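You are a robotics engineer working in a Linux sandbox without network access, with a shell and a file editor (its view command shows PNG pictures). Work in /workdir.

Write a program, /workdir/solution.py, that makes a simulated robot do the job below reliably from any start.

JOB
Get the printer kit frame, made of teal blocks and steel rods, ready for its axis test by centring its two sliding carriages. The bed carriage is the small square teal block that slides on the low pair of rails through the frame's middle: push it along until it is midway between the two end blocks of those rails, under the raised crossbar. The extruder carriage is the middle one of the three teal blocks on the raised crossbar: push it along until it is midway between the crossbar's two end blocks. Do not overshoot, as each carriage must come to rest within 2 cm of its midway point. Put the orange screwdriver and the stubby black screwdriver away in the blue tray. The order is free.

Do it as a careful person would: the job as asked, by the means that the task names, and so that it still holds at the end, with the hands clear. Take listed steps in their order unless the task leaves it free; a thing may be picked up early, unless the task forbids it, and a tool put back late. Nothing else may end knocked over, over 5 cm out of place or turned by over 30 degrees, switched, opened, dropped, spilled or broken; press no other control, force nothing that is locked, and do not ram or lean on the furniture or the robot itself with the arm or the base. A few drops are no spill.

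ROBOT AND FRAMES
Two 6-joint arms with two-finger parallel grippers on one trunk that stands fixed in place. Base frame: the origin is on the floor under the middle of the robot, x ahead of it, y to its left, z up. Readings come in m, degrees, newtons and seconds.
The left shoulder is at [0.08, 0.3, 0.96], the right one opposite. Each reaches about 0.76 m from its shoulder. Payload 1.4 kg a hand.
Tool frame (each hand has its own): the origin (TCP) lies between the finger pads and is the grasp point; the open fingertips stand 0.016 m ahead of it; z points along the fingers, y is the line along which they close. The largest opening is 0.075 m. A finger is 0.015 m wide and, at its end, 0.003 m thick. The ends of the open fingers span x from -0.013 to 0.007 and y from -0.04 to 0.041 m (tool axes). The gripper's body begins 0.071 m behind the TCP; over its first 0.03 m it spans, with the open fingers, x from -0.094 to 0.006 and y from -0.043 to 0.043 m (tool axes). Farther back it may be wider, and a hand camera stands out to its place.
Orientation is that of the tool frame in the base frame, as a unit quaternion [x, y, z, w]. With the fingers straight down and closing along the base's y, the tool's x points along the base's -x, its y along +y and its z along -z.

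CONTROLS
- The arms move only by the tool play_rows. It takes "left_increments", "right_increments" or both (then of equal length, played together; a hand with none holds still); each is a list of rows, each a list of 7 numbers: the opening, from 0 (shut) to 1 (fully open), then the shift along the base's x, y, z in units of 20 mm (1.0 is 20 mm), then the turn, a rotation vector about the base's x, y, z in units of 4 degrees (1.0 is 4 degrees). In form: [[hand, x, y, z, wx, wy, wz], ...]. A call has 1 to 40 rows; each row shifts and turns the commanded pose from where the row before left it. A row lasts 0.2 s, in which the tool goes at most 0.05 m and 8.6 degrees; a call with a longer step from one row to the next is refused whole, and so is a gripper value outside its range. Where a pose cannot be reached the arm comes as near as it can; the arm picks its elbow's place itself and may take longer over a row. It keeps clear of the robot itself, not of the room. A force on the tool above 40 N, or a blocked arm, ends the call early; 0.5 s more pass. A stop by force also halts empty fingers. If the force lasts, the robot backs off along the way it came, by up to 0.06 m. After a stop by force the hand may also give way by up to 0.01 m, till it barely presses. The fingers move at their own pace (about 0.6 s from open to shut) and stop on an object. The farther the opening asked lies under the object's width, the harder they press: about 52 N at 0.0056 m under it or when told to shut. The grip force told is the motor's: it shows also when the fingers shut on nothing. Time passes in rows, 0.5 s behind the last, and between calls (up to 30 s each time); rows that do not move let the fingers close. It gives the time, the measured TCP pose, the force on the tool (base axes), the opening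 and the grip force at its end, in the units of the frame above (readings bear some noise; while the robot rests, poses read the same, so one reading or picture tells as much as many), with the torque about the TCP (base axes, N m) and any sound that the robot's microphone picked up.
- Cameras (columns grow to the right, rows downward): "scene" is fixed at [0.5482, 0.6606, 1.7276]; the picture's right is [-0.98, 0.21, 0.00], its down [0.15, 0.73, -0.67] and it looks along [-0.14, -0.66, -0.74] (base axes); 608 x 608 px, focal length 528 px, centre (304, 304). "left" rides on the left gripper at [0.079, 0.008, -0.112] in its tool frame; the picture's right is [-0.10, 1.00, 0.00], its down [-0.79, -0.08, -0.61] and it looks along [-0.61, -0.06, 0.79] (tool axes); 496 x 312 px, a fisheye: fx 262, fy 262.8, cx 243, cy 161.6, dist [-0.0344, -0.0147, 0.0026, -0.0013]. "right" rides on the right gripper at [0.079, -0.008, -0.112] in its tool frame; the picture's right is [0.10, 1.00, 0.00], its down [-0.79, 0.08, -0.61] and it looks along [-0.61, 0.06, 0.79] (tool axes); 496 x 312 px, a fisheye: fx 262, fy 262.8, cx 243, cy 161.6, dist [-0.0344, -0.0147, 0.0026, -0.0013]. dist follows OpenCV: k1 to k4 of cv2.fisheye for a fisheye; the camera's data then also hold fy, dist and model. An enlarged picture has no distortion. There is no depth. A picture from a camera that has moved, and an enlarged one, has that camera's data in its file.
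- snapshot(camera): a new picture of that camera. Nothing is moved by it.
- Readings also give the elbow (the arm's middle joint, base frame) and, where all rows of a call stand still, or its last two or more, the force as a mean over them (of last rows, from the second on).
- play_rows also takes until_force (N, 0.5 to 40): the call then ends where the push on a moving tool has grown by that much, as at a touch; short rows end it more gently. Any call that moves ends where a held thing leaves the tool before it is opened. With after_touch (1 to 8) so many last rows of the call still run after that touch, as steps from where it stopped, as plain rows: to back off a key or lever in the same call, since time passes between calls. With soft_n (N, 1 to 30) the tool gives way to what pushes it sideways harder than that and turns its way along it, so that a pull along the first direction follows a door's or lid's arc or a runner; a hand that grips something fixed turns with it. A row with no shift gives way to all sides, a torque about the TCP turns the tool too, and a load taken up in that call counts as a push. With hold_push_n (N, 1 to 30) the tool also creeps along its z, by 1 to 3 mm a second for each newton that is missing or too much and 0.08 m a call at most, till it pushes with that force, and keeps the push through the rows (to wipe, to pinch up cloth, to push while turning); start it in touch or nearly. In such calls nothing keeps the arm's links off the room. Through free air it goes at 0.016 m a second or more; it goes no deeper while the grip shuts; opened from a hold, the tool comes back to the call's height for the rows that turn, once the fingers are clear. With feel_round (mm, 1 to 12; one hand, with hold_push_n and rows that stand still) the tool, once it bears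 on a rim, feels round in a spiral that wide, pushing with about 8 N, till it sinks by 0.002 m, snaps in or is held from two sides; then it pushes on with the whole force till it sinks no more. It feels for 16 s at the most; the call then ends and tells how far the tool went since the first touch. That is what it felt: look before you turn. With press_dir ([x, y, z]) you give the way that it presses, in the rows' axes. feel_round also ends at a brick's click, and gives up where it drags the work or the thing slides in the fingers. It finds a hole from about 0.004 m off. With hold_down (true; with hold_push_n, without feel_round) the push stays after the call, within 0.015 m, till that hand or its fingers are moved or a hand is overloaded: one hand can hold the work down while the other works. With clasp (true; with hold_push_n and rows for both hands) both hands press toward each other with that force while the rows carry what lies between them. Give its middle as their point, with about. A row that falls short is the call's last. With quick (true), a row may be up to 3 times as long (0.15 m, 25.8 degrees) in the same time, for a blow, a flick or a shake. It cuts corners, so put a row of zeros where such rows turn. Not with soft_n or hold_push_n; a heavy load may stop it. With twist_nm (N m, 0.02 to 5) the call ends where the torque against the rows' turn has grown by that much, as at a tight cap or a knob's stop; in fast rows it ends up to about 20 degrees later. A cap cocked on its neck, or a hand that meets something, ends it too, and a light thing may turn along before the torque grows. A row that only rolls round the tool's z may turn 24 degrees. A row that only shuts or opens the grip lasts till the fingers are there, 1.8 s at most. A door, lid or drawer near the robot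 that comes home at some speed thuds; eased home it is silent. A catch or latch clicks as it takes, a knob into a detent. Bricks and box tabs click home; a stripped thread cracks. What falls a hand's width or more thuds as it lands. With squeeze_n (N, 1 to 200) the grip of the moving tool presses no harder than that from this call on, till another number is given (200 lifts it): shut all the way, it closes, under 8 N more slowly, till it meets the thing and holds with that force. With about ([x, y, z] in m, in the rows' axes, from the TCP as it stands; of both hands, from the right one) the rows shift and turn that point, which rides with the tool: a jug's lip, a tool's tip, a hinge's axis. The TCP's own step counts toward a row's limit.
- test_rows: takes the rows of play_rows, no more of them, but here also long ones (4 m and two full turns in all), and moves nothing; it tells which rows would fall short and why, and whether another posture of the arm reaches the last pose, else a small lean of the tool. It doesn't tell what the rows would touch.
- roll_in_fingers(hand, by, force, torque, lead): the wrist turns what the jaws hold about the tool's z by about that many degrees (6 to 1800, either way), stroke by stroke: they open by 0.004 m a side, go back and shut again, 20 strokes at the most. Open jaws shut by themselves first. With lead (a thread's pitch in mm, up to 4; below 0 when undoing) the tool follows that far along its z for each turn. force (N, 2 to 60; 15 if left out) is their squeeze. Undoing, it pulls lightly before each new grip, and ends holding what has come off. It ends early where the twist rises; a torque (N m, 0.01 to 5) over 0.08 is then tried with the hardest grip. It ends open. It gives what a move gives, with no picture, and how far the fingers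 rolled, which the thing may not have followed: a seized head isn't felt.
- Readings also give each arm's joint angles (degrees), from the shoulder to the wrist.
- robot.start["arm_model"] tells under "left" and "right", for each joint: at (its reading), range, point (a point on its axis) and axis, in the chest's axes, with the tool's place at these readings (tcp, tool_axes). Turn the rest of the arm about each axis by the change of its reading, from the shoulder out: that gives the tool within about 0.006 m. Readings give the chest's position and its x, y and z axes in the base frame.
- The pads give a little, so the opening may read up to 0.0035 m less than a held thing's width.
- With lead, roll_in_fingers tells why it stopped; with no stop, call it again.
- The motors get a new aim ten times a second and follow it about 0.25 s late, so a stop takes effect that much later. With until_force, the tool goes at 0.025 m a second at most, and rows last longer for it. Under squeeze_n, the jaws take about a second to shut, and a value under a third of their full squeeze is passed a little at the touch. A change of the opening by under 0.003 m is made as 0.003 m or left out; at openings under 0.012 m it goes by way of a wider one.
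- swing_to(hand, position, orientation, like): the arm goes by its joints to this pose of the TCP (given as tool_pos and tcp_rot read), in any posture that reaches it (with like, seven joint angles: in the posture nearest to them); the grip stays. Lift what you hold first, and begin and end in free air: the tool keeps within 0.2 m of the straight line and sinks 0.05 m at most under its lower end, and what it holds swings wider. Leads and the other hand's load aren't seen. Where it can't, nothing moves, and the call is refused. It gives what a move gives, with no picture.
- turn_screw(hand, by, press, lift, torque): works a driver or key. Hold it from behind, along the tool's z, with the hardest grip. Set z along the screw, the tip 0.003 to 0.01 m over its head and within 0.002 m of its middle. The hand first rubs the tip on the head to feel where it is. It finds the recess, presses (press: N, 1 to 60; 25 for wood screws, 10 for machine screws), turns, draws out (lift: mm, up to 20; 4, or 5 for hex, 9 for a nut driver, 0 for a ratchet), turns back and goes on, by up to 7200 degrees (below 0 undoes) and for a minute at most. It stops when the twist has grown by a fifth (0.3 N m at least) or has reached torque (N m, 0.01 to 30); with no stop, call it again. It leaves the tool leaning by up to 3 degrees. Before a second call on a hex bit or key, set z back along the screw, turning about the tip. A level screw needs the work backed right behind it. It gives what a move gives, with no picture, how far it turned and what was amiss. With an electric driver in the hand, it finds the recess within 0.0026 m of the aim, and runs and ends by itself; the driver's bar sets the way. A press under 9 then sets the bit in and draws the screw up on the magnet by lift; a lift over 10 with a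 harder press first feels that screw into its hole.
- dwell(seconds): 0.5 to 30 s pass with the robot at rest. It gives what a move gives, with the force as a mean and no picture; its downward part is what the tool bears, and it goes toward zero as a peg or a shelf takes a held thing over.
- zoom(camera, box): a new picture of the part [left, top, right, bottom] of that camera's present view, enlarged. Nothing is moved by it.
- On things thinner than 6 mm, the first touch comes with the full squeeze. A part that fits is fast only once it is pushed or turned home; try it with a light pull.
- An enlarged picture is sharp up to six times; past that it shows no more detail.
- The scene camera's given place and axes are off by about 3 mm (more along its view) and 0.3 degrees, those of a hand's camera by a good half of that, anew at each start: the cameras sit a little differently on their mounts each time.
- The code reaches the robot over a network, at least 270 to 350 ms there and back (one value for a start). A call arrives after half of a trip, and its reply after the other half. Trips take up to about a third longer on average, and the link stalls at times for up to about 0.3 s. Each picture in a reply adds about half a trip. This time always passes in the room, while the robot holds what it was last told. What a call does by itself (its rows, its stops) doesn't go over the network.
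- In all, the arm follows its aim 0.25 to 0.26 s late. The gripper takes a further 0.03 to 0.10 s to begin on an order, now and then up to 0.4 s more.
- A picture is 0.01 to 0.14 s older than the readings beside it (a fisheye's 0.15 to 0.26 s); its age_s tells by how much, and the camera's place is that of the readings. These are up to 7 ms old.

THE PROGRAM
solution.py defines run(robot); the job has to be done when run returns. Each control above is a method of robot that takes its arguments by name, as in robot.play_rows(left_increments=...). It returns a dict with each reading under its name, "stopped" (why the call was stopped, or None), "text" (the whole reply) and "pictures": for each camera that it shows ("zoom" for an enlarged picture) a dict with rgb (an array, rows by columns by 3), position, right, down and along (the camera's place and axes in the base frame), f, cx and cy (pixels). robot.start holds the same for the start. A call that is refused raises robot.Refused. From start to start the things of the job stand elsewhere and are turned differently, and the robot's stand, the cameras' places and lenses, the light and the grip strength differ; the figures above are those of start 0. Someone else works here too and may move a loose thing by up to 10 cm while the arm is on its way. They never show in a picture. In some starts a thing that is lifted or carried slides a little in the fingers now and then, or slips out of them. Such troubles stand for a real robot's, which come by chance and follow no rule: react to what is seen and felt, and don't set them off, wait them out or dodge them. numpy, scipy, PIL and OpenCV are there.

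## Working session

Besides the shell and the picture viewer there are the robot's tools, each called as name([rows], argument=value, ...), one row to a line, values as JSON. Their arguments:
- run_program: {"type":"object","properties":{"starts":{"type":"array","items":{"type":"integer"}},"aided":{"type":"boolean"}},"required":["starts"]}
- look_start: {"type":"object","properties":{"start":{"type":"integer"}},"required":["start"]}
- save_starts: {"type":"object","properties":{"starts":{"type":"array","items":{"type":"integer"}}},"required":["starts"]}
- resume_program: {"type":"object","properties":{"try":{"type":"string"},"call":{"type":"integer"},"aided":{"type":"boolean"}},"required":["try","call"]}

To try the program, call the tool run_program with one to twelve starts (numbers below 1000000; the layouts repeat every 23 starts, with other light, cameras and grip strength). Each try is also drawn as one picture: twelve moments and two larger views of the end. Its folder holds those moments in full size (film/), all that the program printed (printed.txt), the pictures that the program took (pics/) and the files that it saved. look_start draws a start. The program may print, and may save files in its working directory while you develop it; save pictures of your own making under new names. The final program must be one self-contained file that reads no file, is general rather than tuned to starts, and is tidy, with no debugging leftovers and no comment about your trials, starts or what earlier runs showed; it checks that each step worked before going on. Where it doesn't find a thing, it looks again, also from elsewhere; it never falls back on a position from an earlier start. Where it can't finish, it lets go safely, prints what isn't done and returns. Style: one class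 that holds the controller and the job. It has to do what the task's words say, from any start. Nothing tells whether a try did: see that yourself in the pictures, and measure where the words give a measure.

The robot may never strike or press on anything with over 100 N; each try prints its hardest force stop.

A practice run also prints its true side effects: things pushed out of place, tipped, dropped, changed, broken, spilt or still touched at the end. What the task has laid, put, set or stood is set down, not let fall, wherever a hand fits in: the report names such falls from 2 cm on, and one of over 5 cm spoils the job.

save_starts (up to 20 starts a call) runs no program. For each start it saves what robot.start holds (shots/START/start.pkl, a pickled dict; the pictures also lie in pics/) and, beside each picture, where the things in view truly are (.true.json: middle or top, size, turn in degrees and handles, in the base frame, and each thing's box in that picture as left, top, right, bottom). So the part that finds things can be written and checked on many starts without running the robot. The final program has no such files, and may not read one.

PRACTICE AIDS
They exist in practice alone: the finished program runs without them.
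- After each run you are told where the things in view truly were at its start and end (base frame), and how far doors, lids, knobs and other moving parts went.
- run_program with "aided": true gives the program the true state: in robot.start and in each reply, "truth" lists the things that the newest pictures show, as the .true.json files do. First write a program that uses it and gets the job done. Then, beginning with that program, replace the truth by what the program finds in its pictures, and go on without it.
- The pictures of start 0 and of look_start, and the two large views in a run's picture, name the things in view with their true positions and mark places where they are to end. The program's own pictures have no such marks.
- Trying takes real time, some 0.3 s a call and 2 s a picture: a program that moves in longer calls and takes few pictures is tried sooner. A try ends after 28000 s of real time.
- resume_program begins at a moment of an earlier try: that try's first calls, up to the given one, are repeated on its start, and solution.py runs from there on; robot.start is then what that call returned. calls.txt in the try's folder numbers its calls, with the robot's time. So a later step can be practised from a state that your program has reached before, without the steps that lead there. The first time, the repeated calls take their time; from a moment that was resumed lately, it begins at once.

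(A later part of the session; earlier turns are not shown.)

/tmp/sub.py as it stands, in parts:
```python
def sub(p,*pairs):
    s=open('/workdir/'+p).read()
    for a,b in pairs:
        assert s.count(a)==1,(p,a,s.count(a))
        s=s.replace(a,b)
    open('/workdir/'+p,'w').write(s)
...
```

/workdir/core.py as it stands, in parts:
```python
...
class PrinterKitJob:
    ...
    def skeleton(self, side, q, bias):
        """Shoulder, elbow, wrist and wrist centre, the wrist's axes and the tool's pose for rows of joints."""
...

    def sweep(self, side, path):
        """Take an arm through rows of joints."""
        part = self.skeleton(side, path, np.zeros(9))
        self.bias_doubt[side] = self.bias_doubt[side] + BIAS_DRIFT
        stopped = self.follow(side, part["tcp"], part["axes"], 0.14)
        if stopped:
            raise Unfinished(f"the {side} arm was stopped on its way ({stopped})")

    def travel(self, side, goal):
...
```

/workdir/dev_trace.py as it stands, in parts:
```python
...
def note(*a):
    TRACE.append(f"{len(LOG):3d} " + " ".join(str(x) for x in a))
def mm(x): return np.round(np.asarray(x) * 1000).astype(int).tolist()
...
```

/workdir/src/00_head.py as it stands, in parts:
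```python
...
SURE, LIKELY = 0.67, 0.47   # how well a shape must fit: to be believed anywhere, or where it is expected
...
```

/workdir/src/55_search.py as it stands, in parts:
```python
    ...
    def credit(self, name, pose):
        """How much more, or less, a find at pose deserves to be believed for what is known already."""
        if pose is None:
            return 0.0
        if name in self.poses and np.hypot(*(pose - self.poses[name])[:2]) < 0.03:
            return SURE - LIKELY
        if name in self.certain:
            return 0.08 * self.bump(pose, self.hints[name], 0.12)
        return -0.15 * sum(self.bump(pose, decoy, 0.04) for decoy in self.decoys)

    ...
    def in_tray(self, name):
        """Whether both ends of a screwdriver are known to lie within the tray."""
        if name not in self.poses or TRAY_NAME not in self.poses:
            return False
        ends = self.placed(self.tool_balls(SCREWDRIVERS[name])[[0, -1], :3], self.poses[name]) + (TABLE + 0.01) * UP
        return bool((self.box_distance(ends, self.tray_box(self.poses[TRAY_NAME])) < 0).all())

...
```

```bash
cd /workdir && cat src/70_tools.py dev_trace.py dev_log.py
```

```text
    # ---------------------------------------------------------------- planning grasps and berths

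    @staticmethod
    def radius(tool):
        return tool["profile"][:, 1].max()

    @staticmethod
    def tool_balls(tool):
        """Balls that cover a screwdriver, along its own x from its grip point."""
        along = np.linspace(0.006, tool["profile"][-1, 0] - 0.002, 9)
        return np.c_[along - tool["hold"], np.zeros((9, 2)), np.interp(along, *tool["profile"].T) + 0.001]

    def tray_walls(self):
        walls = [(sign * (TRAY[0] - TRAY_WALL / 2), 0, TRAY[2], TRAY_WALL / 2, *TRAY[1:]) for sign in (-1, 1)]
        walls += [(0, sign * (TRAY[1] - TRAY_WALL / 2), TRAY[2], TRAY[0], TRAY_WALL / 2, TRAY[2]) for sign in (-1, 1)]
        return self.standing(walls, self.hints[TRAY_NAME])

    def standing(self, parts, pose):
        """Boxes for the parts (middle and half size) of a thing that stands on the table."""
        parts = np.array(parts)
        return np.c_[self.placed(parts[:, :3], pose) + TABLE * UP, parts[:, 3:], np.full(len(parts), pose[2])]

    def other_tools(self, name):
        """Boxes for the known screwdrivers but the named one; they are slim, since a light brush does no harm."""
        boxes = [np.zeros((0, 7))]
        for other in SCREWDRIVERS.keys() & self.poses.keys() - {name}:
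            tool, radius = SCREWDRIVERS[other], self.radius(SCREWDRIVERS[other])
            parts = [(half - tool["hold"], 0, radius, half - 0.003, width, width)
                     for half, width in ((tool["handle"] / 2, radius - 0.003), (tool["profile"][-1, 0] / 2, 0.0))]
            boxes.append(self.standing(parts, self.poses[other]))
        return np.vstack(boxes)

    def grasps(self, tool, along, girth):
        """Ways to grip a screwdriver that far along, where it has that radius, with the fingertips on the table.

        They are the TCPs, the tool axes and the ways by which the hand comes and goes, all in the screwdriver's
        own axes, and each one's worth.
        """
        rows = np.array(list(itertools.product(range(-48, 49, 6), range(-54, 55, 9), (0, 180), (0, 1))))
        axes = Rotation.from_euler("XYZ", rows[:, :3] + [0, 180, 0], degrees=True).as_matrix()
        pitch, roll, upright = np.abs(axes[:, 2].T)
        depth = (self.radius(tool) - 0.008 * pitch - (girth + SNUG + 0.003) * roll) / upright
        tcps = [along, 0, 0] + 0.003 * axes[:, :, 0] - (0.016 - depth)[:, None] * axes[:, :, 2]
        aways = np.where(rows[:, 3:] > 0, UP, -axes[:, :, 2])
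        bite = depth + 0.006 * pitch
        eyes = tcps + HOVER / 2 * aways + axes @ HAND_EYE
        slant = np.linalg.norm(eyes[:, :2], axis=1) / np.maximum(eyes[:, 2], 0.01)
        worth = 4 * np.minimum(bite, 0.008) + 0.03 * upright - 0.3 * abs(along) - 0.012 * np.maximum(slant - 0.8, 0)
        fingers, balls = self.hand_balls(girth / STROKE)[:FINGER_BALLS], self.tool_balls(tool)
        plane = ((balls[:, :3] - tcps[:, None]) @ axes)[:, :, None, ::2] - fingers[:, :3:2]
        between = (np.linalg.norm(plane, axis=3) < 0.7 * fingers[:, 3] + balls[:, None, 3] - 0.003).any(2)
        keep = (bite > 0.002) & (slant < 2.2) & ~(between & (balls[:, 3] > girth + 0.004)).any(1)
        return tcps[keep], axes[keep], aways[keep], worth[keep]

    def hand_pose(self, tool, own_tcp, own_axes, pose, floor=TABLE):
        """The TCP and tool axes for holds on a screwdriver that lies at pose (either may be many)."""
        pose = np.transpose(pose)
        middle = np.stack(np.broadcast_arrays(pose[0], pose[1], floor + self.radius(tool)), -1)
        return middle + self.spin(own_tcp, pose[2]), self.turn(UP, pose[2]) @ own_axes

    def obstacles(self, name):
        """All known boxes that the named screwdriver and a hand at it have to keep clear of."""
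        return np.vstack([self.frame_boxes(), self.tray_walls(), self.other_tools(name)])

    def rate_descents(self, name, side, tcps, axes, aways, grip):
        """For tool poses reached along given ways: the joints at the top, the room on the way and the arm's ease."""
        boxes = self.obstacles(name)
        joints, slack = zip(*[self.reach(side, tcps + lift * aways, axes) for lift in (0.0, HOVER / 2, HOVER)])
        slack = np.min(slack, axis=0)
        room = np.where(slack > 0.05, np.inf, -np.inf)
        for q in joints:
            able = room > -0.003
            if able.any():
                room[able] = np.minimum(room[able], self.clearance(side, q[able], grip, boxes, down=True))
        return joints[-1], room, 0.03 * np.minimum(slack, 0.4) - 0.002 * np.abs(joints[0][:, 4:]).sum(1)

    def rate_grasps(self, name, side, own_tcps, own_axes, own_aways, grip):
        """As rate_descents, for grasps of a screwdriver where it lies, with the room that it has when lifted."""
        tool, pose = SCREWDRIVERS[name], self.poses[name]
        aways, balls = self.spin(own_aways, pose[2]), self.tool_balls(tool)
        joints, room, ease = self.rate_descents(name, side, *self.hand_pose(tool, own_tcps, own_axes, pose), aways, grip)
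        lying = self.placed(balls[:, :3], pose) + (TABLE + self.radius(tool)) * UP
        for lift in (0.02, 0.04, HOVER):
            gaps = self.box_distance(lying + lift * aways[:, None], self.frame_boxes()) - balls[:, 3]
            room = np.minimum(room, gaps.min(1) + 0.004)
        return joints, room, ease

    def best_grasps(self, name, side):
        """A hand's best grasps of a screwdriver, no two with the same tool axes."""
        tool, plans = SCREWDRIVERS[name], []
        for along, play in itertools.product(tool["grips"], (0.006, 0.01)):
            girth = np.interp(tool["hold"] + along + [-0.006, 0, 0.006], *tool["profile"].T).max()
            grip = (girth + play) / STROKE
            tcps, axes, aways, worth = self.grasps(tool, along, girth)
            joints, room, ease = self.rate_grasps(name, side, tcps, axes, aways, grip)
            merit = worth + ease + 1.5 * play + 2 * np.minimum(room, 0.01) + 0.5 * np.minimum(room, 0.03)
            plans += [dict(name=name, side=side, own_tcp=tcps[i], own_axes=axes[i], own_away=aways[i], girth=girth,
                           grip=grip, joints=joints[i], merit=merit[i]) for i in np.flatnonzero(room > 0.001)]
        plans.sort(key=lambda plan: plan["merit"])
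        distinct = {plan["own_axes"].tobytes(): plan for plan in plans}
        return sorted(distinct.values(), key=lambda plan: -plan["merit"])[:30]

    def plan_grasp(self, name):
        """The best grasp of a screwdriver that leads to the tray, or else to a stopover on the way there."""
        plans = sorted((plan for side in SIDES for plan in self.best_grasps(name, side)), key=lambda plan: -plan["merit"])
        berths, direct = self.tray_berths(name), []
        for plan in plans:
            if direct and plan["merit"] < direct[0][1]["merit"] - 0.012:
                break
            berth = self.plan_berth(plan, berths, 0.004, LEANS[:1])
            if berth:
                direct.append((plan["merit"] + berth["merit"], plan))
        best = max(direct, key=lambda option: option[0])[1] if direct else None
        better = [plan for plan in plans if not best or plan["merit"] > best["merit"] + 0.035]
        berths = better and self.stopovers(name)
        for plan in better:
            berth = self.plan_berth(plan, berths, 0.004, LEANS[:1])
            if berth:
                return dict(plan, stopover=berth)
        if not best:
            raise Unfinished("neither hand can take it from where it lies")
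        return dict(best, stopover=None)

    def tray_berths(self, name):
        """Poses in the tray where a screwdriver keeps clear of the walls and the other one, their worth and floor."""
        balls, tray = self.tool_balls(SCREWDRIVERS[name]), self.poses[TRAY_NAME]
        steps = np.arange(-0.04, 0.041, 0.005)
        poses = np.array(list(itertools.product(steps, steps, np.radians(np.arange(0, 360, 6)))))
        poses = np.c_[self.placed(poses, tray)[:, :2], poses[:, 2] + tray[2]]
        points = self.spin(balls[:, :3], poses[:, 2:]) + poses[:, None] * [1, 1, 0] + (TABLE + TRAY[2]) * UP
        inside = (self.box_distance(points, self.tray_box(tray)) < 0).all(1)
        boxes = np.vstack([self.tray_walls(), self.other_tools(name)])
        room = (self.box_distance(points[inside], boxes) - balls[:, 3]).min(1)
        best = np.argsort(-room)[:min(600, (room > 0.002).sum())]
        return poses[inside][best], 2 * np.minimum(room[best], 0.014), TABLE + TRAY_FLOOR

    def stopovers(self, name):
        """Poses on bare table between a screwdriver and the tray, their worth and floor."""
        balls, cell = self.tool_balls(SCREWDRIVERS[name]), 0.003
        start, tray = (np.r_[self.poses[thing][:2], TABLE] for thing in (name, TRAY_NAME))
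        self.park(*SIDES)
        view, length = self.zoom([start, tray], 0.1), np.linalg.norm(tray - start)
        shade = cv2.GaussianBlur(view["dark"], (0, 0), 1.5)
        (shade,), corner = self.plan_view(view, [shade], TABLE, (start + tray) / 2, length / 2 + 0.16, cell)
        bare = cell * ndimage.distance_transform_edt(np.hypot(*np.gradient(shade, cell)) < FAINT)
        poses = np.array(list(itertools.product(np.arange(0.04, max(length, 0.05), 0.02), (-0.03, 0.0, 0.03),
                                                np.radians(np.arange(0, 360, 20)))))
        heading = np.arctan2(*(tray - start)[1::-1])
        worth = 0.05 * poses[:, 0]
        poses[:, :2] = self.placed(poses, [*start[:2], heading])[:, :2]
        cells = ((self.spin(balls[:, :3], poses[:, 2:]) + poses[:, None])[..., :2] - corner) / cell
        room = (bare[tuple(np.moveaxis(cells.round().astype(int), -1, 0))] - balls[:, 3]).min(1)
        return poses[room > 0.012], (worth + 2 * np.minimum(room, 0.03))[room > 0.012], TABLE

    def plan_berth(self, grasp, berths, margin, leans):
        """The best berth at which a hand with that grasp keeps the margin; None if there is none.

        The hand may take any of the leans, with what it holds; the lowest part of the two then meets the floor.
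        """
        tool, (poses, worth, floor), plans = SCREWDRIVERS[grasp["name"]], berths, []
        grip = (grasp["girth"] + RELEASE) / STROKE
        tips = self.hand_balls(grasp["girth"] / STROKE)[:FINGERTIP_BALLS]
        balls = np.vstack([self.tool_balls(tool), np.c_[grasp["own_tcp"] + tips[:, :3] @ grasp["own_axes"].T, tips[:, 3]]])
        for lean in leans[:len(poses)]:
            rotation = Rotation.from_rotvec(lean).as_matrix()
            rise = (balls[:, 2] - balls[:, 3]).min() - (balls[:, :3] @ rotation[2] - balls[:, 3]).min()
            tcps, axes = self.hand_pose(tool, rotation @ grasp["own_tcp"], rotation @ grasp["own_axes"], poses, floor + rise)
            joints, room, ease = self.rate_descents(grasp["name"], grasp["side"], tcps, axes, UP, grip)
            ease = ease - 0.02 * np.abs(lean).sum() - 0.003 * np.abs(joints - grasp["joints"])[:, 3:].sum(1)
            merit = np.where(room > margin, worth + np.minimum(room, 0.016) + ease, -np.inf)
            best = merit.argmax()
            if room[best] > margin:
                plans.append(dict(pose=poses[best], tcp=tcps[best], axes=axes[best], away=UP, joints=joints[best],
                                  merit=merit[best]))
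        return max(plans, key=lambda plan: plan["merit"], default=None)

    # ---------------------------------------------------------------- picking and placing

    def holds(self):
        """Whether the shut fingers stand as far apart as what they were to grip keeps them."""
        opening = self.state[self.hold["side"] + "_opening"]
        return 0.7 * self.hold["girth"] < opening < 2 * self.radius(SCREWDRIVERS[self.hold["name"]]) + 0.005

    def touch_down(self, side, rows):
        """Let a hand sink for so many rows, until it bears lightly on what is below."""
        self.play(side, [[self.grip[side], 0, 0, 0, 0, 0, 0]] * rows, hold_push_n=TOUCH, press_dir=[0, 0, -1])

    def pick(self, grasp):
        """Grip a screwdriver with the fingertips on the table and lift it, with a look before each step down."""
        name, side = grasp["name"], grasp["side"]
        tool, own = SCREWDRIVERS[name], [grasp[key][None] for key in ("own_tcp", "own_axes", "own_away")]
        self.park(self.other(side))
        self.set_grip(side, grasp["grip"])
        self.travel(side, grasp["joints"])
        for lift in (HOVER, 0.028, 0.005):
            before = self.poses[name]
            if not self.sight(side, name) or np.cos(self.poses[name][2] - before[2]) < 0.93:
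                raise Unfinished("it kept being found elsewhere")
            joints, room, _ = self.rate_grasps(name, side, *own, grasp["grip"])
            if room[0] < -0.002:
                raise Unfinished("it lies too near other things")
            tcp, axes = self.hand_pose(tool, grasp["own_tcp"], grasp["own_axes"], self.poses[name])
            away = self.spin(grasp["own_away"], self.poses[name][2])
            if lift < 0.01 and name not in self.certain:
                raise Unfinished("what was found may be something else")
            self.settle(side, tcp + lift * (away if lift > 0.01 else UP), axes, 2)
        self.touch_down(side, 10)
        self.set_grip(side, (grasp["girth"] + SNUG) / STROKE)
        self.touch_down(side, 5)
        self.set_grip(side, 0.0)
        balls = self.tool_balls(tool)
        balls[:, :3] = (balls[:, :3] - grasp["own_tcp"]) @ grasp["own_axes"]
        origin = dict(pose=self.poses.pop(name), tcp=tcp, axes=axes, away=away, joints=joints[0])
        self.hold = dict(grasp, balls=balls, origin=origin)
        self.check_hold()
        self.settle(side, tcp + CARRY * away, axes, 2)
        self.check_hold()

    def check_hold(self):
        if not self.holds():
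            raise Unfinished("it would not stay in the fingers")

    @staticmethod
    def cheapest_chain(costs, end):
        """Indices of the cheapest chain of neighbouring cells, one in each layer, that begins and ends in cell end."""
        cells = np.moveaxis(np.indices(costs.shape[1:]), 0, -1)
        totals, chain = [np.where((cells == end).all(-1), 0.0, np.inf)], [end]
        for layer in costs[1:]:
            totals.append(layer + ndimage.minimum_filter(totals[-1], 3))
        for total in totals[-2::-1]:
            near = (np.abs(cells - chain[-1]) <= 1).all(-1)
            chain.append(cells[near][total[near].argmin()])
        return np.ravel_multi_index((np.arange(len(costs)), *np.transpose(chain[::-1])), costs.shape)

    def carry(self, berth):
        """Bring what is held over a berth, keeping it low and on the frame's side of the straight way.

        So it lands on the table if it slips.  To pass the frame, the hand may rise and lean away from it.
        Where no such way is free, the arm takes any clear one.
        """
        side, boxes = self.hold["side"], np.vstack([self.obstacles(self.hold["name"]), LITTER])
        start, tcp, goal = self.joints(side), self.pose(side)[0], berth["tcp"] + CARRY * berth["away"]
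        inward = self.unit(np.cross(UP, goal - tcp))
        inward *= np.sign(inward[:2] @ (self.frame - tcp)[:2])
        count = int(max(np.linalg.norm(goal - tcp) / LANE, np.abs(berth["joints"] - start).max() / 0.08)) + 2
        progress = np.pad(np.linspace(0, 1, count), 4, mode="edge")
        aside, lift, lean = np.mgrid[-1:4, 0:8, 0:5].reshape(3, -1) * [[LANE], [LANE], [0.11]]
        tcps = tcp + progress[:, None, None] * (goal - tcp) + np.outer(aside, inward) + np.outer(lift, UP)
        risk = (CARRY + np.abs(tcps[..., 2] - goal[2])) * (np.exp(-aside / 0.025) + aside / 0.06) + 0.02 * lean
        ways = []
        for turned in (progress, progress ** 3):
            axes = self.skeleton(side, start + np.outer(turned, berth["joints"] - start), self.bias[side])["axes"]
            joints, slack = self.reach(side, tcps, self.turn(np.cross(inward, UP), lean) @ axes[:, None])
            room = np.where(slack > 0, self.clearance(side, joints, boxes=boxes, down=True), -0.05)
            costs = risk.ravel() + np.exp(-room / 0.005)
            chain = self.cheapest_chain(costs.reshape(-1, 5, 8, 5), (1, 0, 0))
            own_room = self.clearance(side, joints[chain], boxes=boxes, skip=len(self.hold["balls"]), down=True)
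            if room[chain].min() > -0.003 and own_room.min() > min(own_room[[0, -1]].min() - 0.002, 0.012):
                ways.append((costs[chain].sum(), joints[chain]))
        if ways:
            self.sweep(side, min(ways, key=lambda way: way[0])[1])
        else:
            self.travel(side, berth["joints"])

    def reach_tray(self):
        """Bring what is held over its berth in the tray, with a look at the tray before each step; that berth."""
        side, name, steps = self.hold["side"], self.hold["name"], 0
        for _ in range(ATTEMPTS):
            berth = self.plan_berth(dict(self.hold, joints=self.joints(side)), self.tray_berths(name), -0.002, LEANS)
            if berth is None:
                raise Unfinished("the hand that holds it finds no room in the tray")
            tcp, axes = self.pose(side)
            above = berth["tcp"] + CARRY * UP
            if np.linalg.norm(above - tcp) > 0.04 or np.trace(berth["axes"].T @ axes) < 2.9:
                self.carry(berth)
            else:
                self.settle(side, above, berth["axes"], 2)
            tray = self.poses[TRAY_NAME]
            steps = steps + 1 if self.sight(side, TRAY_NAME) else 0
            if steps > 1:
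                moved = (self.poses[TRAY_NAME] - tray) * [1, 1, 0]
                return dict(berth, pose=berth["pose"] + moved, tcp=berth["tcp"] + moved)
        raise Unfinished("the tray could not be made out")

    def lay(self, berth):
        """Lower what is held on to a berth below it and let go."""
        side, name = self.hold["side"], self.hold["name"]
        for lift in (0.032, 0.005):
            self.check_hold()
            self.settle(side, berth["tcp"] + lift * berth["away"], berth["axes"], 2)
        self.touch_down(side, 8)
        self.release(berth["away"])
        self.poses[name] = self.hints[name] = berth["pose"]

    def release(self, away):
        """Open the fingers a little and, if they are low, lift them off."""
        side, name = self.hold["side"], self.hold["name"]
        tcp = self.hints[name] = self.pose(side)[0]
        self.set_grip(side, (self.hold["girth"] + RELEASE) / STROKE)
        self.hold = None
        self.glide(side, tcp + np.clip(TABLE + 0.085 - tcp[2], 0, HOVER) * away)

    def let_go(self):
        """Put back what is held, or failing that set it down where it is."""
        try:
            if self.hold:
                self.check_hold()
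                self.carry(self.hold["origin"])
                self.lay(self.hold["origin"])
        except Unfinished:
            side, origin = self.hold["side"], self.hold["origin"]
            if self.holds():
                self.glide(side, np.r_[self.pose(side)[0][:2], origin["tcp"][2]], until_force=15)
            self.release(origin["away"])

    def move(self, name):
        """Take a screwdriver to the tray or to a stopover, and look at it there."""
        self.pick(self.plan_grasp(name))
        side, stopover = self.hold["side"], self.hold["stopover"]
        if stopover:
            self.carry(stopover)
            self.sight_frame(side)
        self.lay(stopover or self.reach_tray())
        self.sight(side, *([name] if stopover else [TRAY_NAME, name]))

    def put_away(self, name):
        """Move a screwdriver until a look shows it lying in the tray."""
        trouble, self.decoys = "it does not lie in the tray", []
        for attempt in range(ATTEMPTS + 1):
            for thing in (TRAY_NAME, name):
                if thing not in self.poses or not attempt:
                    self.search(thing)
            if self.in_tray(name):
                return
            if attempt == ATTEMPTS:
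                raise Unfinished(trouble)
            try:
                self.move(name)
            except Unfinished as reason:
                trouble = str(reason)
                self.let_go()
                if name not in self.certain:
                    self.poses.pop(name, None)
                    self.decoys.append(self.hints.pop(name))
import traceback
TRACE = []
def note(*a):
    TRACE.append(f"{len(LOG):3d} " + " ".join(str(x) for x in a))
def mm(x): return np.round(np.asarray(x) * 1000).astype(int).tolist()
def fpose(p): return None if p is None else mm(p[:2]) + [int(round(np.degrees(p[2]))) % 360]
class Traced(PrinterKitJob):
    def hs(self, s):
        (a, A), (b, B) = self.read_pose(s), self.pose(s)
        return f"sh{mm(b - a)} tw{np.degrees(Rotation.from_matrix(A.T @ B).as_rotvec()).round(1).tolist()}"
    def register(self, view, slid, doubt):
        f = super().register(view, slid, doubt); e = view["effect"] @ f["error"]; sd = np.sqrt(np.diag(view["effect"] @ f["doubt"] @ view["effect"].T))
        self._fit = f"{f['met']}/{f['due']} d{np.degrees(np.linalg.norm(e[:3])):.1f}{mm(e[3:])} sd{mm(sd[3:])} slid{mm(f['slid'])}+-{np.round(f['spread'][3:]*1000,1).tolist()}"
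        return f
    def sight_frame(self, side):
        r = super().sight_frame(side); note("sight", side[0], self._fit, self.hs(side)); return r
    def gauge(self, view, carriage):
        b = mm(self.slid); r = super().gauge(view, carriage); note("gauge", view["name"][0], carriage["index"], r, b, "->", mm(self.slid), self._fit); return r
    def find_tool(self, view, tool, spot, reach=0.15, **k):
        p, m = super().find_tool(view, tool, spot, reach, **k); LOG[-1].setdefault("finds", []).append((tool["colour"], spot, reach, p, m, {x: view[x] for x in ("eye", "axes", "arms")}))
        note("tool", view["name"][0], tool["colour"], mm(spot[:2]), reach, fpose(p), round(float(m), 2)); return p, m
    def find_tray(self, view, spot, *a):
        r = super().find_tray(view, spot, *a); note("tray", view["name"][0], mm(spot[:2]), fpose(r[0]), round(float(r[1]), 2), mm((view['effect'] @ r[2]['error'])[3:])); return r
    def glide(self, side, tcp, axes=None, *a, **k):
        p0 = self.pose(side)[0]; r = super().glide(side, tcp, axes, *a, **k)
        note("  glide", side[0], mm(tcp - p0), "off", mm(self.pose(side)[0] - tcp), "z", mm(self.pose(side)[0][2]), "F", np.round(self.state[side + "_ft_force"]).astype(int).tolist(), r or ""); return r
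    def travel(self, side, goal, *a, **k):
        r = super().travel(side, goal, *a, **k); note("travel", side[0], mm(self.pose(side)[0]), "t", round(self.state["clock"])); return r
    def set_grip(self, side, grip):
        super().set_grip(side, grip); note("grip", side[0], round(grip, 2), mm(self.state[side + "_opening"]), self.state[side + "_grip_force"])
    def plan_push(self, c):
        p = super().plan_push(c); note("PUSH", c["index"], p["side"], np.round(p.get("dbg", 0), 3)); return p
    def plan_grasp(self, name):
        t = time.process_time()
        p = super().plan_grasp(name); note("GRASP", name, p["side"], p["own_axes"][:, 2].round(2), p["own_axes"][0, 0].round(1), mm(p["own_tcp"]), mm(p["girth"]), round(p["grip"], 2), p["own_away"].round(2), "stopover", p["stopover"] and fpose(p["stopover"]["pose"]), f"cpu {time.process_time()-t:.1f}"); return p
    def touch_down(self, side, rows):
        p0 = self.pose(side)[0]; t = self.state["clock"]; super().touch_down(side, rows)
        note("  touch", side[0], mm(self.pose(side)[0] - p0), "z", mm(self.pose(side)[0][2]), "F", np.round(self.state[side + "_ft_force"]).astype(int).tolist(), round(self.state["clock"] - t, 1), self.state["stopped"] or "")
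    def lay(self, berth):
        note("LAY", fpose(berth["pose"]), mm(berth["tcp"]), berth["axes"][:, 2].round(2), "tray", fpose(self.poses.get(TRAY_NAME))); return super().lay(berth)
    def search(self, name):
        note("SEARCH", name, "t", round(self.state["clock"])); return super().search(name)
    def put_away(self, name):
        note("PUT_AWAY", name, "t", round(self.state["clock"])); return super().put_away(name)
def _init(self, *a):
    Exception.__init__(self, *a); note("UNFINISHED", *a)
Unfinished.__init__ = _init
def run(robot):
    J = make(robot, Traced)
    try:
        J.run()
    except Exception:
        note(traceback.format_exc()); print(traceback.format_exc()[-600:])
    finally:
        note("END", J.state["clock"], {k: fpose(p) for k, p in J.poses.items()}, mm(J.slid))
        open("trace.txt", "w").write("\n".join(TRACE) + "\n"); dump(robot)


# ---- development only
import pickle, time
np.set_printoptions(suppress=True, precision=4, linewidth=170)
LOG = []
class Logged:
    def __init__(self, robot, job):
        self._r = robot; self.start = robot.start; self.Refused = robot.Refused; self.job = job
    def __getattr__(self, name):
        f = getattr(self._r, name)
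        def call(**k):
            r = f(**k)
            j = self.job[0]
            LOG.append(dict(call=name, args=k, reply=r, state=dict(j.state), frame=j.frame, slid=j.slid.copy(),
                            bias=dict(j.bias), bias_doubt=dict(j.bias_doubt), hold=j.hold, poses=dict(j.poses), grip=dict(j.grip), scene_error=j.scene_error))
            if r.get("stopped"): print("   STOP", len(LOG), r["stopped"])
            return r
        return call
def make(robot, cls):
    box = []; j = cls(Logged(robot, box)); box.append(j); return j
def dump(robot):
    pickle.dump(dict(start=robot.start, log=LOG), open("log.pkl", "wb"))
```

```bash
cd /workdir && cat /tmp/sub.py short.sh build.sh && export OMP_NUM_THREADS=1 && python3 - <<'E'
import sys; sys.path.insert(0,'/tmp')
from sub import *
sub('src/55_search.py',("            return SURE - LIKELY\n","            return SURE - LIKELY + 0.15 * self.in_tray(name)\n"))
sub('dev_trace.py',("    def set_grip(self, side, grip):","""    def sweep(self, side, path):
        try:
            return super().sweep(side, path)
        finally:
            if self.hold: note("  sweep", side[0], len(path), "zmax", mm(self.skeleton(side, path, self.bias[side])["tcp"][:, 2].max()), "open", mm(self.state[side + "_opening"]), "t", round(self.state["clock"]))
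    def carry(self, berth):
        t = time.process_time(); note("CARRY", mm(berth["tcp"])); r = super().carry(berth); note("  carried cpu", round(time.process_time() - t, 1)); return r
    def set_grip(self, side, grip):"""),(', np.round(p.get("dbg", 0), 3)',''))
sub('dev_log.py',("scene_error=j.scene_error))","scene_error=j.scene_error, hints=dict(j.hints), certain=set(j.certain), decoys=list(j.decoys)))"))
E
./build.sh dev_log.py dev_trace.py && python3 -c "import solution" && cp -r src /tmp/src_v4
```

```text
def sub(p,*pairs):
    s=open('/workdir/'+p).read()
    for a,b in pairs:
        assert s.count(a)==1,(p,a,s.count(a))
        s=s.replace(a,b)
    open('/workdir/'+p,'w').write(s)
def between(p,a,b,new):
    s=open('/workdir/'+p).read(); i=s.index(a); j=s.index(b,i+1) if b else len(s)
    open('/workdir/'+p,'w').write(s[:i]+new+s[j:])
#!/bin/bash
sed -E 's/ e\[[^]]*\]\[[^]]*\]//; s/, /,/g; s/ slid\[[^]]*\]\+-\[[^]]*\] sh/ sh/' runs/$1/trace.txt | cut -c1-150
#!/bin/bash
# core.py = all parts; solution.py = core + optional dev tail
cd /workdir; cat src/[0-8]*.py > core.py
if [ -n "$1" ]; then cat core.py "$@" > solution.py; else cat core.py src/99_tail.py > solution.py; fi
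```

run_program(starts=[69,70,73,74,42])

```text
start 69: the program ran to its end; ended at 160 s after 80 calls; force stops 0; side effects: small driver is still touched; picture: runs/014_start69/film.png
truly, at the start (base frame, m): black stubby screwdriver middle [0.544, -0.148, 0.753], turned -45.0 degrees; finished parts tray middle [0.26, 0.175, 0.754], turned -148.0 degrees; orange screwdriver middle [0.438, -0.042, 0.748], turned -45.0 degrees; bed carriage middle [0.667, 0.118, 0.824], slid to -0.075 (shut -0.125, open 0.12); extruder carriage middle [0.775, 0.147, 1.031], slid to 0.1 (shut -0.085, open 0.115); teal hex driver middle [0.356, 0.366, 0.747], turned -122.0 degrees; spare nut bag middle [0.335, 0.332, 0.749], turned -45.0 degrees; steel nut bag middle [0.466, 0.25, 0.752], turned -45.0 degrees; inner tension screw middle [0.527, 0.232, 0.821], turned to 0.0 degrees (shut 0.0, open 1080.0); outer tension screw middle [0.539, 0.245, 0.821], turned to 0.0 degrees (shut 0.0, open 1080.0); inner tension plunger middle [0.532, 0.227, 0.821], slid to 0.0 (shut 0.0, open 0.002); outer tension plunger middle [0.544, 0.24, 0.821], slid to 0.0 (shut 0.0, open 0.002); orange pulley bag middle [0.377, 0.403, 0.751], turned -44.0 degrees; short black screw middle [0.377, 0.181, 0.744], turned 123.0 degrees; long screw bag middle [0.48, 0.407, 0.75], turned -45.0 degrees; filament offcut middle [0.569, 0.35, 0.741], turned -45.0 degrees
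truly, at the end (base frame, m): black stubby screwdriver middle [0.544, -0.148, 0.753], turned -45.0 degrees; finished parts tray middle [0.26, 0.175, 0.754], turned -148.0 degrees; orange screwdriver middle [0.272, 0.165, 0.813], turned -9.0 degrees; bed carriage middle [0.723, 0.067, 0.824], slid to 0.0004 (shut -0.125, open 0.12); extruder carriage middle [0.714, 0.086, 1.03], slid to 0.014 (shut -0.085, open 0.115); short black screw middle [0.377, 0.181, 0.744], turned 123.0 degrees; spare nut bag middle [0.335, 0.332, 0.749], turned -45.0 degrees; teal hex driver middle [0.356, 0.366, 0.747], turned -122.0 degrees; steel nut bag middle [0.466, 0.25, 0.752], turned -45.0 degrees; orange pulley bag middle [0.377, 0.403, 0.751], turned -44.0 degrees; pliers handle middle [0.556, 0.127, 0.745], turned to -0.0 degrees (shut 0.0, open 24.0); long screw bag middle [0.48, 0.407, 0.75], turned -45.0 degrees; filament offcut middle [0.569, 0.35, 0.741], turned -45.0 degrees; gantry motor lead middle [0.576, -0.03, 0.867]; bed motor lead middle [0.615, 0.268, 0.75]; print spatula middle [0.34, 0.534, 0.776], turned -155.0 degrees
truly, parts that move: bed carriage slides from -125 (shut) to 120 (open) mm: -75 at the start, -75 to 0.4 on the way, 0.4 at the end; extruder carriage slides from -85 (shut) to 115 (open) mm: 100 at the start, 14 to 100 on the way, 14 at the end; inner tension screw turns from 0 (shut) to 1080 (open) degrees: 0 at the start, 0 to 0 on the way, 0 at the end; outer tension screw turns from 0 (shut) to 1080 (open) degrees: 0 at the start, 0 to 0 on the way, 0 at the end; inner tension plunger slides from 0 (shut) to 2 (open) mm: 0 at the start, 0 to 0 on the way, 0 at the end; outer tension plunger slides from 0 (shut) to 2 (open) mm: 0 at the start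, 0 to 0 on the way, 0 at the end; guide book cover turns from 0 (shut) to 175 (open) degrees: -0 at the start, -0 to -0 on the way, -0 at the end; tape lock slides from 0 (shut) to 7 (open) mm: 0 at the start, 0 to 0 on the way, 0 at the end
n.py", line 953, in <lambda>
    pose, fitness, fit = max(finds, key=lambda found: found[1] + self.credit(name, found[0]))
                                                                 ~~~~~~~~~~~^^^^^^^^^^^^^^^^
  File "solution.py", line 939, in credit
    return SURE - LIKELY + 0.15 * self.in_tray(name)
                                  ~~~~~~~~~~~~^^^^^^
  File "solution.py", line 969, in in_tray
    ends = self.placed(self.tool_balls(SCREWDRIVERS[name])[[0, -1], :3], self.poses[name]) + (TABLE + 0.01) * UP
                                       ~~~~~~~~~~~~^^^^^^
KeyError: 'blue tray'

start 70: the program ran to its end; ended at 212 s after 93 calls; force stops 0; side effects: small driver is still touched; picture: runs/014_start70/film.png
truly, at the start (base frame, m): black stubby screwdriver middle [0.544, -0.218, 0.753], turned -45.0 degrees; finished parts tray middle [0.244, 0.108, 0.754], turned 141.0 degrees; orange screwdriver middle [0.438, -0.113, 0.748], turned -45.0 degrees; bed carriage middle [0.667, 0.047, 0.824], slid to -0.075 (shut -0.125, open 0.12); extruder carriage middle [0.775, 0.076, 1.031], slid to 0.1 (shut -0.085, open 0.115); teal hex driver middle [0.356, 0.295, 0.747], turned -122.0 degrees; orange pulley bag middle [0.377, 0.333, 0.751], turned -44.0 degrees; spare nut bag middle [0.335, 0.261, 0.749], turned -45.0 degrees; long screw bag middle [0.48, 0.337, 0.75], turned -45.0 degrees; steel nut bag middle [0.466, 0.18, 0.752], turned -45.0 degrees; inner tension screw middle [0.527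, 0.161, 0.821], turned to 0.0 degrees (shut 0.0, open 1080.0); print spatula middle [0.34, 0.463, 0.776], turned -155.0 degrees; inner tension plunger middle [0.532, 0.156, 0.821], slid to 0.0 (shut 0.0, open 0.002); long black screw middle [0.553, 0.363, 0.743], turned -46.0 degrees; motor screw bag middle [0.54, 0.423, 0.75], turned -45.0 degrees; filament offcut middle [0.569, 0.279, 0.741], turned -45.0 degrees
truly, at the end (base frame, m): black stubby screwdriver middle [0.544, -0.218, 0.753], turned -45.0 degrees; finished parts tray middle [0.244, 0.108, 0.754], turned 141.0 degrees; orange screwdriver middle [0.257, 0.109, 0.81], turned 3.0 degrees; bed carriage middle [0.723, -0.003, 0.824], slid to 0.0 (shut -0.125, open 0.12); extruder carriage middle [0.713, 0.015, 1.03], slid to 0.0129 (shut -0.085, open 0.115); short black screw middle [0.377, 0.111, 0.744], turned 123.0 degrees; spare nut bag middle [0.335, 0.261, 0.749], turned -45.0 degrees; plate cleaner spray trigger middle [0.205, 0.714, 0.92], turned to -0.0 degrees (shut 0.0, open 20.0); teal hex driver middle [0.356, 0.295, 0.747], turned -122.0 degrees; steel nut bag middle [0.466, 0.18, 0.752], turned -45.0 degrees; plate cleaner spray middle [0.223, 0.739, 0.852], turned 55.0 degrees; orange pulley bag middle [0.377, 0.333, 0.751], turned -44.0 degrees; inner tension screw middle [0.527, 0.161, 0.821], turned to 0.0 degrees (shut 0.0, open 1080.0); inner tension plunger middle [0.532, 0.156, 0.821], slid to 0.0 (shut 0.0, open 0.002); outer tension screw middle [0.539, 0.175, 0.821], turned to 0.0 degrees (shut 0.0, open 1080.0); outer tension plunger middle [0.544, 0.17, 0.821], slid to 0.0 (shut 0.0, open 0.002)
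truly, parts that move: bed carriage slides from -125 (shut) to 120 (open) mm: -75 at the start, -75 to -0 on the way, 0 at the end; extruder carriage slides from -85 (shut) to 115 (open) mm: 100 at the start, 12.9 to 100 on the way, 12.9 at the end; inner tension screw turns from 0 (shut) to 1080 (open) degrees: 0 at the start, 0 to 0 on the way, 0 at the end; inner tension plunger slides from 0 (shut) to 2 (open) mm: 0 at the start, 0 to 0 on the way, 0 at the end; guide book cover turns from 0 (shut) to 175 (open) degrees: -0 at the start, -0 to -0 on the way, -0 at the end; tape lock slides from 0 (shut) to 7 (open) mm: 0 at the start, 0 to 0 on the way, 0 at the end; pliers handle turns from 0 (shut) to 24 (open) degrees: -0 at the start, -0 to -0 on the way, -0 at the end; outer tension plunger slides from 0 (shut) to 2 (open) mm: 0 at the start, 0 to 0 on the way, 0 at the end
n.py", line 953, in <lambda>
    pose, fitness, fit = max(finds, key=lambda found: found[1] + self.credit(name, found[0]))
                                                                 ~~~~~~~~~~~^^^^^^^^^^^^^^^^
  File "solution.py", line 939, in credit
    return SURE - LIKELY + 0.15 * self.in_tray(name)
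                                  ~~~~~~~~~~~~^^^^^^
  File "solution.py", line 969, in in_tray
    ends = self.placed(self.tool_balls(SCREWDRIVERS[name])[[0, -1], :3], self.poses[name]) + (TABLE + 0.01) * UP
                                       ~~~~~~~~~~~~^^^^^^
KeyError: 'blue tray'

start 73: the program ran to its end; ended at 150 s after 78 calls; force stops 0; side effects: small driver is still touched; picture: runs/014_start73/film.png
truly, at the start (base frame, m): black stubby screwdriver middle [0.544, -0.218, 0.753], turned -45.0 degrees; finished parts tray middle [0.264, 0.15, 0.754], turned 0.0 degrees; orange screwdriver middle [0.438, -0.113, 0.748], turned -45.0 degrees; bed carriage middle [0.667, 0.047, 0.824], slid to -0.075 (shut -0.125, open 0.12); extruder carriage middle [0.775, 0.076, 1.031], slid to 0.1 (shut -0.085, open 0.115); teal hex driver middle [0.356, 0.295, 0.747], turned -122.0 degrees; orange pulley bag middle [0.377, 0.333, 0.751], turned -44.0 degrees; spare nut bag middle [0.335, 0.261, 0.749], turned -45.0 degrees; long screw bag middle [0.48, 0.337, 0.75], turned -45.0 degrees; steel nut bag middle [0.466, 0.18, 0.752], turned -45.0 degrees; inner tension screw middle [0.527, 0.161, 0.821], turned to 0.0 degrees (shut 0.0, open 1080.0); print spatula middle [0.34, 0.463, 0.776], turned -155.0 degrees; inner tension plunger middle [0.532, 0.156, 0.821], slid to 0.0 (shut 0.0, open 0.002); long black screw middle [0.553, 0.363, 0.743], turned -46.0 degrees; motor screw bag middle [0.54, 0.423, 0.75], turned -45.0 degrees; filament offcut middle [0.569, 0.279, 0.741], turned -45.0 degrees
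truly, at the end (base frame, m): black stubby screwdriver middle [0.544, -0.218, 0.753], turned -45.0 degrees; finished parts tray middle [0.264, 0.15, 0.754], turned 0.0 degrees; orange screwdriver middle [0.274, 0.146, 0.787], turned 42.0 degrees; bed carriage middle [0.723, -0.004, 0.824], slid to 0.0008 (shut -0.125, open 0.12); extruder carriage middle [0.715, 0.016, 1.03], slid to 0.0148 (shut -0.085, open 0.115); short black screw middle [0.377, 0.111, 0.744], turned 123.0 degrees; spare nut bag middle [0.335, 0.261, 0.749], turned -45.0 degrees; teal hex driver middle [0.356, 0.295, 0.747], turned -122.0 degrees; plate cleaner spray trigger middle [0.205, 0.714, 0.92], turned to -0.0 degrees (shut 0.0, open 20.0); steel nut bag middle [0.466, 0.18, 0.752], turned -45.0 degrees; orange pulley bag middle [0.377, 0.333, 0.751], turned -44.0 degrees; inner tension screw middle [0.527, 0.161, 0.821], turned to 0.0 degrees (shut 0.0, open 1080.0); inner tension plunger middle [0.532, 0.156, 0.821], slid to 0.0 (shut 0.0, open 0.002); plate cleaner spray middle [0.223, 0.739, 0.852], turned 55.0 degrees; outer tension screw middle [0.539, 0.175, 0.821], turned to 0.0 degrees (shut 0.0, open 1080.0); outer tension plunger middle [0.544, 0.17, 0.821], slid to 0.0 (shut 0.0, open 0.002)
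truly, parts that move: bed carriage slides from -125 (shut) to 120 (open) mm: -75 at the start, -75 to 0.8 on the way, 0.8 at the end; extruder carriage slides from -85 (shut) to 115 (open) mm: 100 at the start, 14.8 to 100 on the way, 14.8 at the end; inner tension screw turns from 0 (shut) to 1080 (open) degrees: 0 at the start, 0 to 0 on the way, 0 at the end; inner tension plunger slides from 0 (shut) to 2 (open) mm: 0 at the start, 0 to 0 on the way, 0 at the end; guide book cover turns from 0 (shut) to 175 (open) degrees: -0 at the start, -0 to -0 on the way, -0 at the end; tape lock slides from 0 (shut) to 7 (open) mm: 0 at the start, 0 to 0 on the way, 0 at the end; pliers handle turns from 0 (shut) to 24 (open) degrees: -0 at the start, -0 to -0 on the way, -0 at the end; outer tension plunger slides from 0 (shut) to 2 (open) mm: 0 at the start, 0 to 0 on the way, 0 at the end
n.py", line 953, in <lambda>
    pose, fitness, fit = max(finds, key=lambda found: found[1] + self.credit(name, found[0]))
                                                                 ~~~~~~~~~~~^^^^^^^^^^^^^^^^
  File "solution.py", line 939, in credit
    return SURE - LIKELY + 0.15 * self.in_tray(name)
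                                  ~~~~~~~~~~~~^^^^^^
  File "solution.py", line 969, in in_tray
    ends = self.placed(self.tool_balls(SCREWDRIVERS[name])[[0, -1], :3], self.poses[name]) + (TABLE + 0.01) * UP
                                       ~~~~~~~~~~~~^^^^^^
KeyError: 'blue tray'

start 74: the program ran to its end; ended at 162 s after 85 calls; force stops 0; side effects: small driver is still touched; picture: runs/014_start74/film.png
truly, at the start (base frame, m): black stubby screwdriver middle [0.544, -0.148, 0.753], turned -45.0 degrees; finished parts tray middle [0.256, 0.163, 0.754], turned -20.0 degrees; orange screwdriver middle [0.438, -0.042, 0.748], turned -45.0 degrees; bed carriage middle [0.667, 0.118, 0.824], slid to -0.075 (shut -0.125, open 0.12); extruder carriage middle [0.775, 0.147, 1.031], slid to 0.1 (shut -0.085, open 0.115); teal hex driver middle [0.356, 0.366, 0.747], turned -122.0 degrees; spare nut bag middle [0.335, 0.332, 0.749], turned -45.0 degrees; steel nut bag middle [0.466, 0.25, 0.752], turned -45.0 degrees; inner tension screw middle [0.527, 0.232, 0.821], turned to 0.0 degrees (shut 0.0, open 1080.0); outer tension screw middle [0.539, 0.245, 0.821], turned to 0.0 degrees (shut 0.0, open 1080.0); inner tension plunger middle [0.532, 0.227, 0.821], slid to 0.0 (shut 0.0, open 0.002); orange pulley bag middle [0.377, 0.403, 0.751], turned -44.0 degrees; outer tension plunger middle [0.544, 0.24, 0.821], slid to 0.0 (shut 0.0, open 0.002); short black screw middle [0.377, 0.181, 0.744], turned 123.0 degrees; long screw bag middle [0.48, 0.407, 0.75], turned -45.0 degrees; filament offcut middle [0.569, 0.35, 0.741], turned -45.0 degrees
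truly, at the end (base frame, m): black stubby screwdriver middle [0.544, -0.148, 0.753], turned -45.0 degrees; finished parts tray middle [0.256, 0.163, 0.754], turned -20.0 degrees; orange screwdriver middle [0.266, 0.166, 0.789], turned 21.0 degrees; bed carriage middle [0.722, 0.068, 0.824], slid to -0.0014 (shut -0.125, open 0.12); extruder carriage middle [0.711, 0.083, 1.03], slid to 0.0103 (shut -0.085, open 0.115); short black screw middle [0.377, 0.181, 0.744], turned 123.0 degrees; spare nut bag middle [0.335, 0.332, 0.749], turned -45.0 degrees; teal hex driver middle [0.356, 0.366, 0.747], turned -122.0 degrees; steel nut bag middle [0.466, 0.25, 0.752], turned -45.0 degrees; plate cleaner spray trigger middle [0.205, 0.785, 0.92], turned to -0.0 degrees (shut 0.0, open 20.0); orange pulley bag middle [0.377, 0.403, 0.751], turned -44.0 degrees; inner tension plunger middle [0.532, 0.227, 0.821], slid to 0.0 (shut 0.0, open 0.002); pliers handle middle [0.556, 0.127, 0.745], turned to -0.0 degrees (shut 0.0, open 24.0); plate cleaner spray middle [0.223, 0.81, 0.852], turned 55.0 degrees; blue pliers middle [0.581, 0.156, 0.745], turned -45.0 degrees; long screw tray middle [0.117, 0.838, 0.75], turned -41.0 degrees
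truly, parts that move: bed carriage slides from -125 (shut) to 120 (open) mm: -75 at the start, -75 to -1.4 on the way, -1.4 at the end; extruder carriage slides from -85 (shut) to 115 (open) mm: 100 at the start, 10.3 to 100 on the way, 10.3 at the end; inner tension screw turns from 0 (shut) to 1080 (open) degrees: 0 at the start, 0 to 0 on the way, 0 at the end; outer tension screw turns from 0 (shut) to 1080 (open) degrees: 0 at the start, 0 to 0 on the way, 0 at the end; inner tension plunger slides from 0 (shut) to 2 (open) mm: 0 at the start, 0 to 0 on the way, 0 at the end; outer tension plunger slides from 0 (shut) to 2 (open) mm: 0 at the start, 0 to 0 on the way, 0 at the end; guide book cover turns from 0 (shut) to 175 (open) degrees: -0 at the start, -0 to -0 on the way, -0 at the end; pliers handle turns from 0 (shut) to 24 (open) degrees: -0 at the start, -0 to -0 on the way, -0 at the end
n.py", line 953, in <lambda>
    pose, fitness, fit = max(finds, key=lambda found: found[1] + self.credit(name, found[0]))
                                                                 ~~~~~~~~~~~^^^^^^^^^^^^^^^^
  File "solution.py", line 939, in credit
    return SURE - LIKELY + 0.15 * self.in_tray(name)
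                                  ~~~~~~~~~~~~^^^^^^
  File "solution.py", line 969, in in_tray
    ends = self.placed(self.tool_balls(SCREWDRIVERS[name])[[0, -1], :3], self.poses[name]) + (TABLE + 0.01) * UP
                                       ~~~~~~~~~~~~^^^^^^
KeyError: 'blue tray'

start 42: the program ran to its end; ended at 143 s after 70 calls; force stops 0; side effects: small driver is still touched; picture: runs/014_start42/film.png
truly, at the start (base frame, m): black stubby screwdriver middle [0.544, -0.148, 0.753], turned -45.0 degrees; finished parts tray middle [0.229, 0.291, 0.754], turned -33.0 degrees; orange screwdriver middle [0.438, -0.042, 0.748], turned -45.0 degrees; bed carriage middle [0.667, 0.118, 0.824], slid to -0.075 (shut -0.125, open 0.12); extruder carriage middle [0.775, 0.147, 1.031], slid to 0.1 (shut -0.085, open 0.115); teal hex driver middle [0.356, 0.366, 0.747], turned -122.0 degrees; spare nut bag middle [0.335, 0.332, 0.749], turned -45.0 degrees; steel nut bag middle [0.466, 0.25, 0.752], turned -45.0 degrees; inner tension screw middle [0.527, 0.232, 0.821], turned to 0.0 degrees (shut 0.0, open 1080.0); outer tension screw middle [0.539, 0.245, 0.821], turned to 0.0 degrees (shut 0.0, open 1080.0); inner tension plunger middle [0.532, 0.227, 0.821], slid to 0.0 (shut 0.0, open 0.002); outer tension plunger middle [0.544, 0.24, 0.821], slid to 0.0 (shut 0.0, open 0.002); orange pulley bag middle [0.377, 0.403, 0.751], turned -44.0 degrees; short black screw middle [0.377, 0.181, 0.744], turned 123.0 degrees; long screw bag middle [0.48, 0.407, 0.75], turned -45.0 degrees; filament offcut middle [0.569, 0.35, 0.741], turned -45.0 degrees
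truly, at the end (base frame, m): black stubby screwdriver middle [0.544, -0.148, 0.753], turned -45.0 degrees; finished parts tray middle [0.229, 0.291, 0.754], turned -33.0 degrees; orange screwdriver middle [0.244, 0.292, 0.818], turned 16.0 degrees; bed carriage middle [0.723, 0.067, 0.824], slid to 0.0005 (shut -0.125, open 0.12); extruder carriage middle [0.715, 0.087, 1.03], slid to 0.0156 (shut -0.085, open 0.115); spare nut bag middle [0.335, 0.332, 0.749], turned -45.0 degrees; teal hex driver middle [0.356, 0.366, 0.747], turned -122.0 degrees; short black screw middle [0.377, 0.181, 0.744], turned 123.0 degrees; orange pulley bag middle [0.377, 0.403, 0.751], turned -44.0 degrees; steel nut bag middle [0.466, 0.25, 0.752], turned -45.0 degrees; long screw bag middle [0.48, 0.407, 0.75], turned -45.0 degrees; print spatula middle [0.34, 0.534, 0.776], turned -155.0 degrees; guide book cover middle [0.346, 0.625, 0.767], turned to -0.0 degrees (shut 0.0, open 175.0); assembly guide book middle [0.346, 0.625, 0.755], turned -52.0 degrees; long black screw middle [0.553, 0.434, 0.743], turned -46.0 degrees; pliers handle middle [0.556, 0.127, 0.745], turned to -0.0 degrees (shut 0.0, open 24.0)
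truly, parts that move: bed carriage slides from -125 (shut) to 120 (open) mm: -75 at the start, -75 to 0.5 on the way, 0.5 at the end; extruder carriage slides from -85 (shut) to 115 (open) mm: 100 at the start, 15.6 to 100 on the way, 15.6 at the end; inner tension screw turns from 0 (shut) to 1080 (open) degrees: 0 at the start, 0 to 0 on the way, 0 at the end; outer tension screw turns from 0 (shut) to 1080 (open) degrees: 0 at the start, 0 to 0 on the way, 0 at the end; inner tension plunger slides from 0 (shut) to 2 (open) mm: 0 at the start, 0 to 0 on the way, 0 at the end; outer tension plunger slides from 0 (shut) to 2 (open) mm: 0 at the start, 0 to 0 on the way, 0 at the end; guide book cover turns from 0 (shut) to 175 (open) degrees: -0 at the start, -0 to -0 on the way, -0 at the end; pliers handle turns from 0 (shut) to 24 (open) degrees: -0 at the start, -0 to -0 on the way, -0 at the end
n.py", line 953, in <lambda>
    pose, fitness, fit = max(finds, key=lambda found: found[1] + self.credit(name, found[0]))
                                                                 ~~~~~~~~~~~^^^^^^^^^^^^^^^^
  File "solution.py", line 939, in credit
    return SURE - LIKELY + 0.15 * self.in_tray(name)
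                                  ~~~~~~~~~~~~^^^^^^
  File "solution.py", line 969, in in_tray
    ends = self.placed(self.tool_balls(SCREWDRIVERS[name])[[0, -1], :3], self.poses[name]) + (TABLE + 0.01) * UP
                                       ~~~~~~~~~~~~^^^^^^
KeyError: 'blue tray'
```

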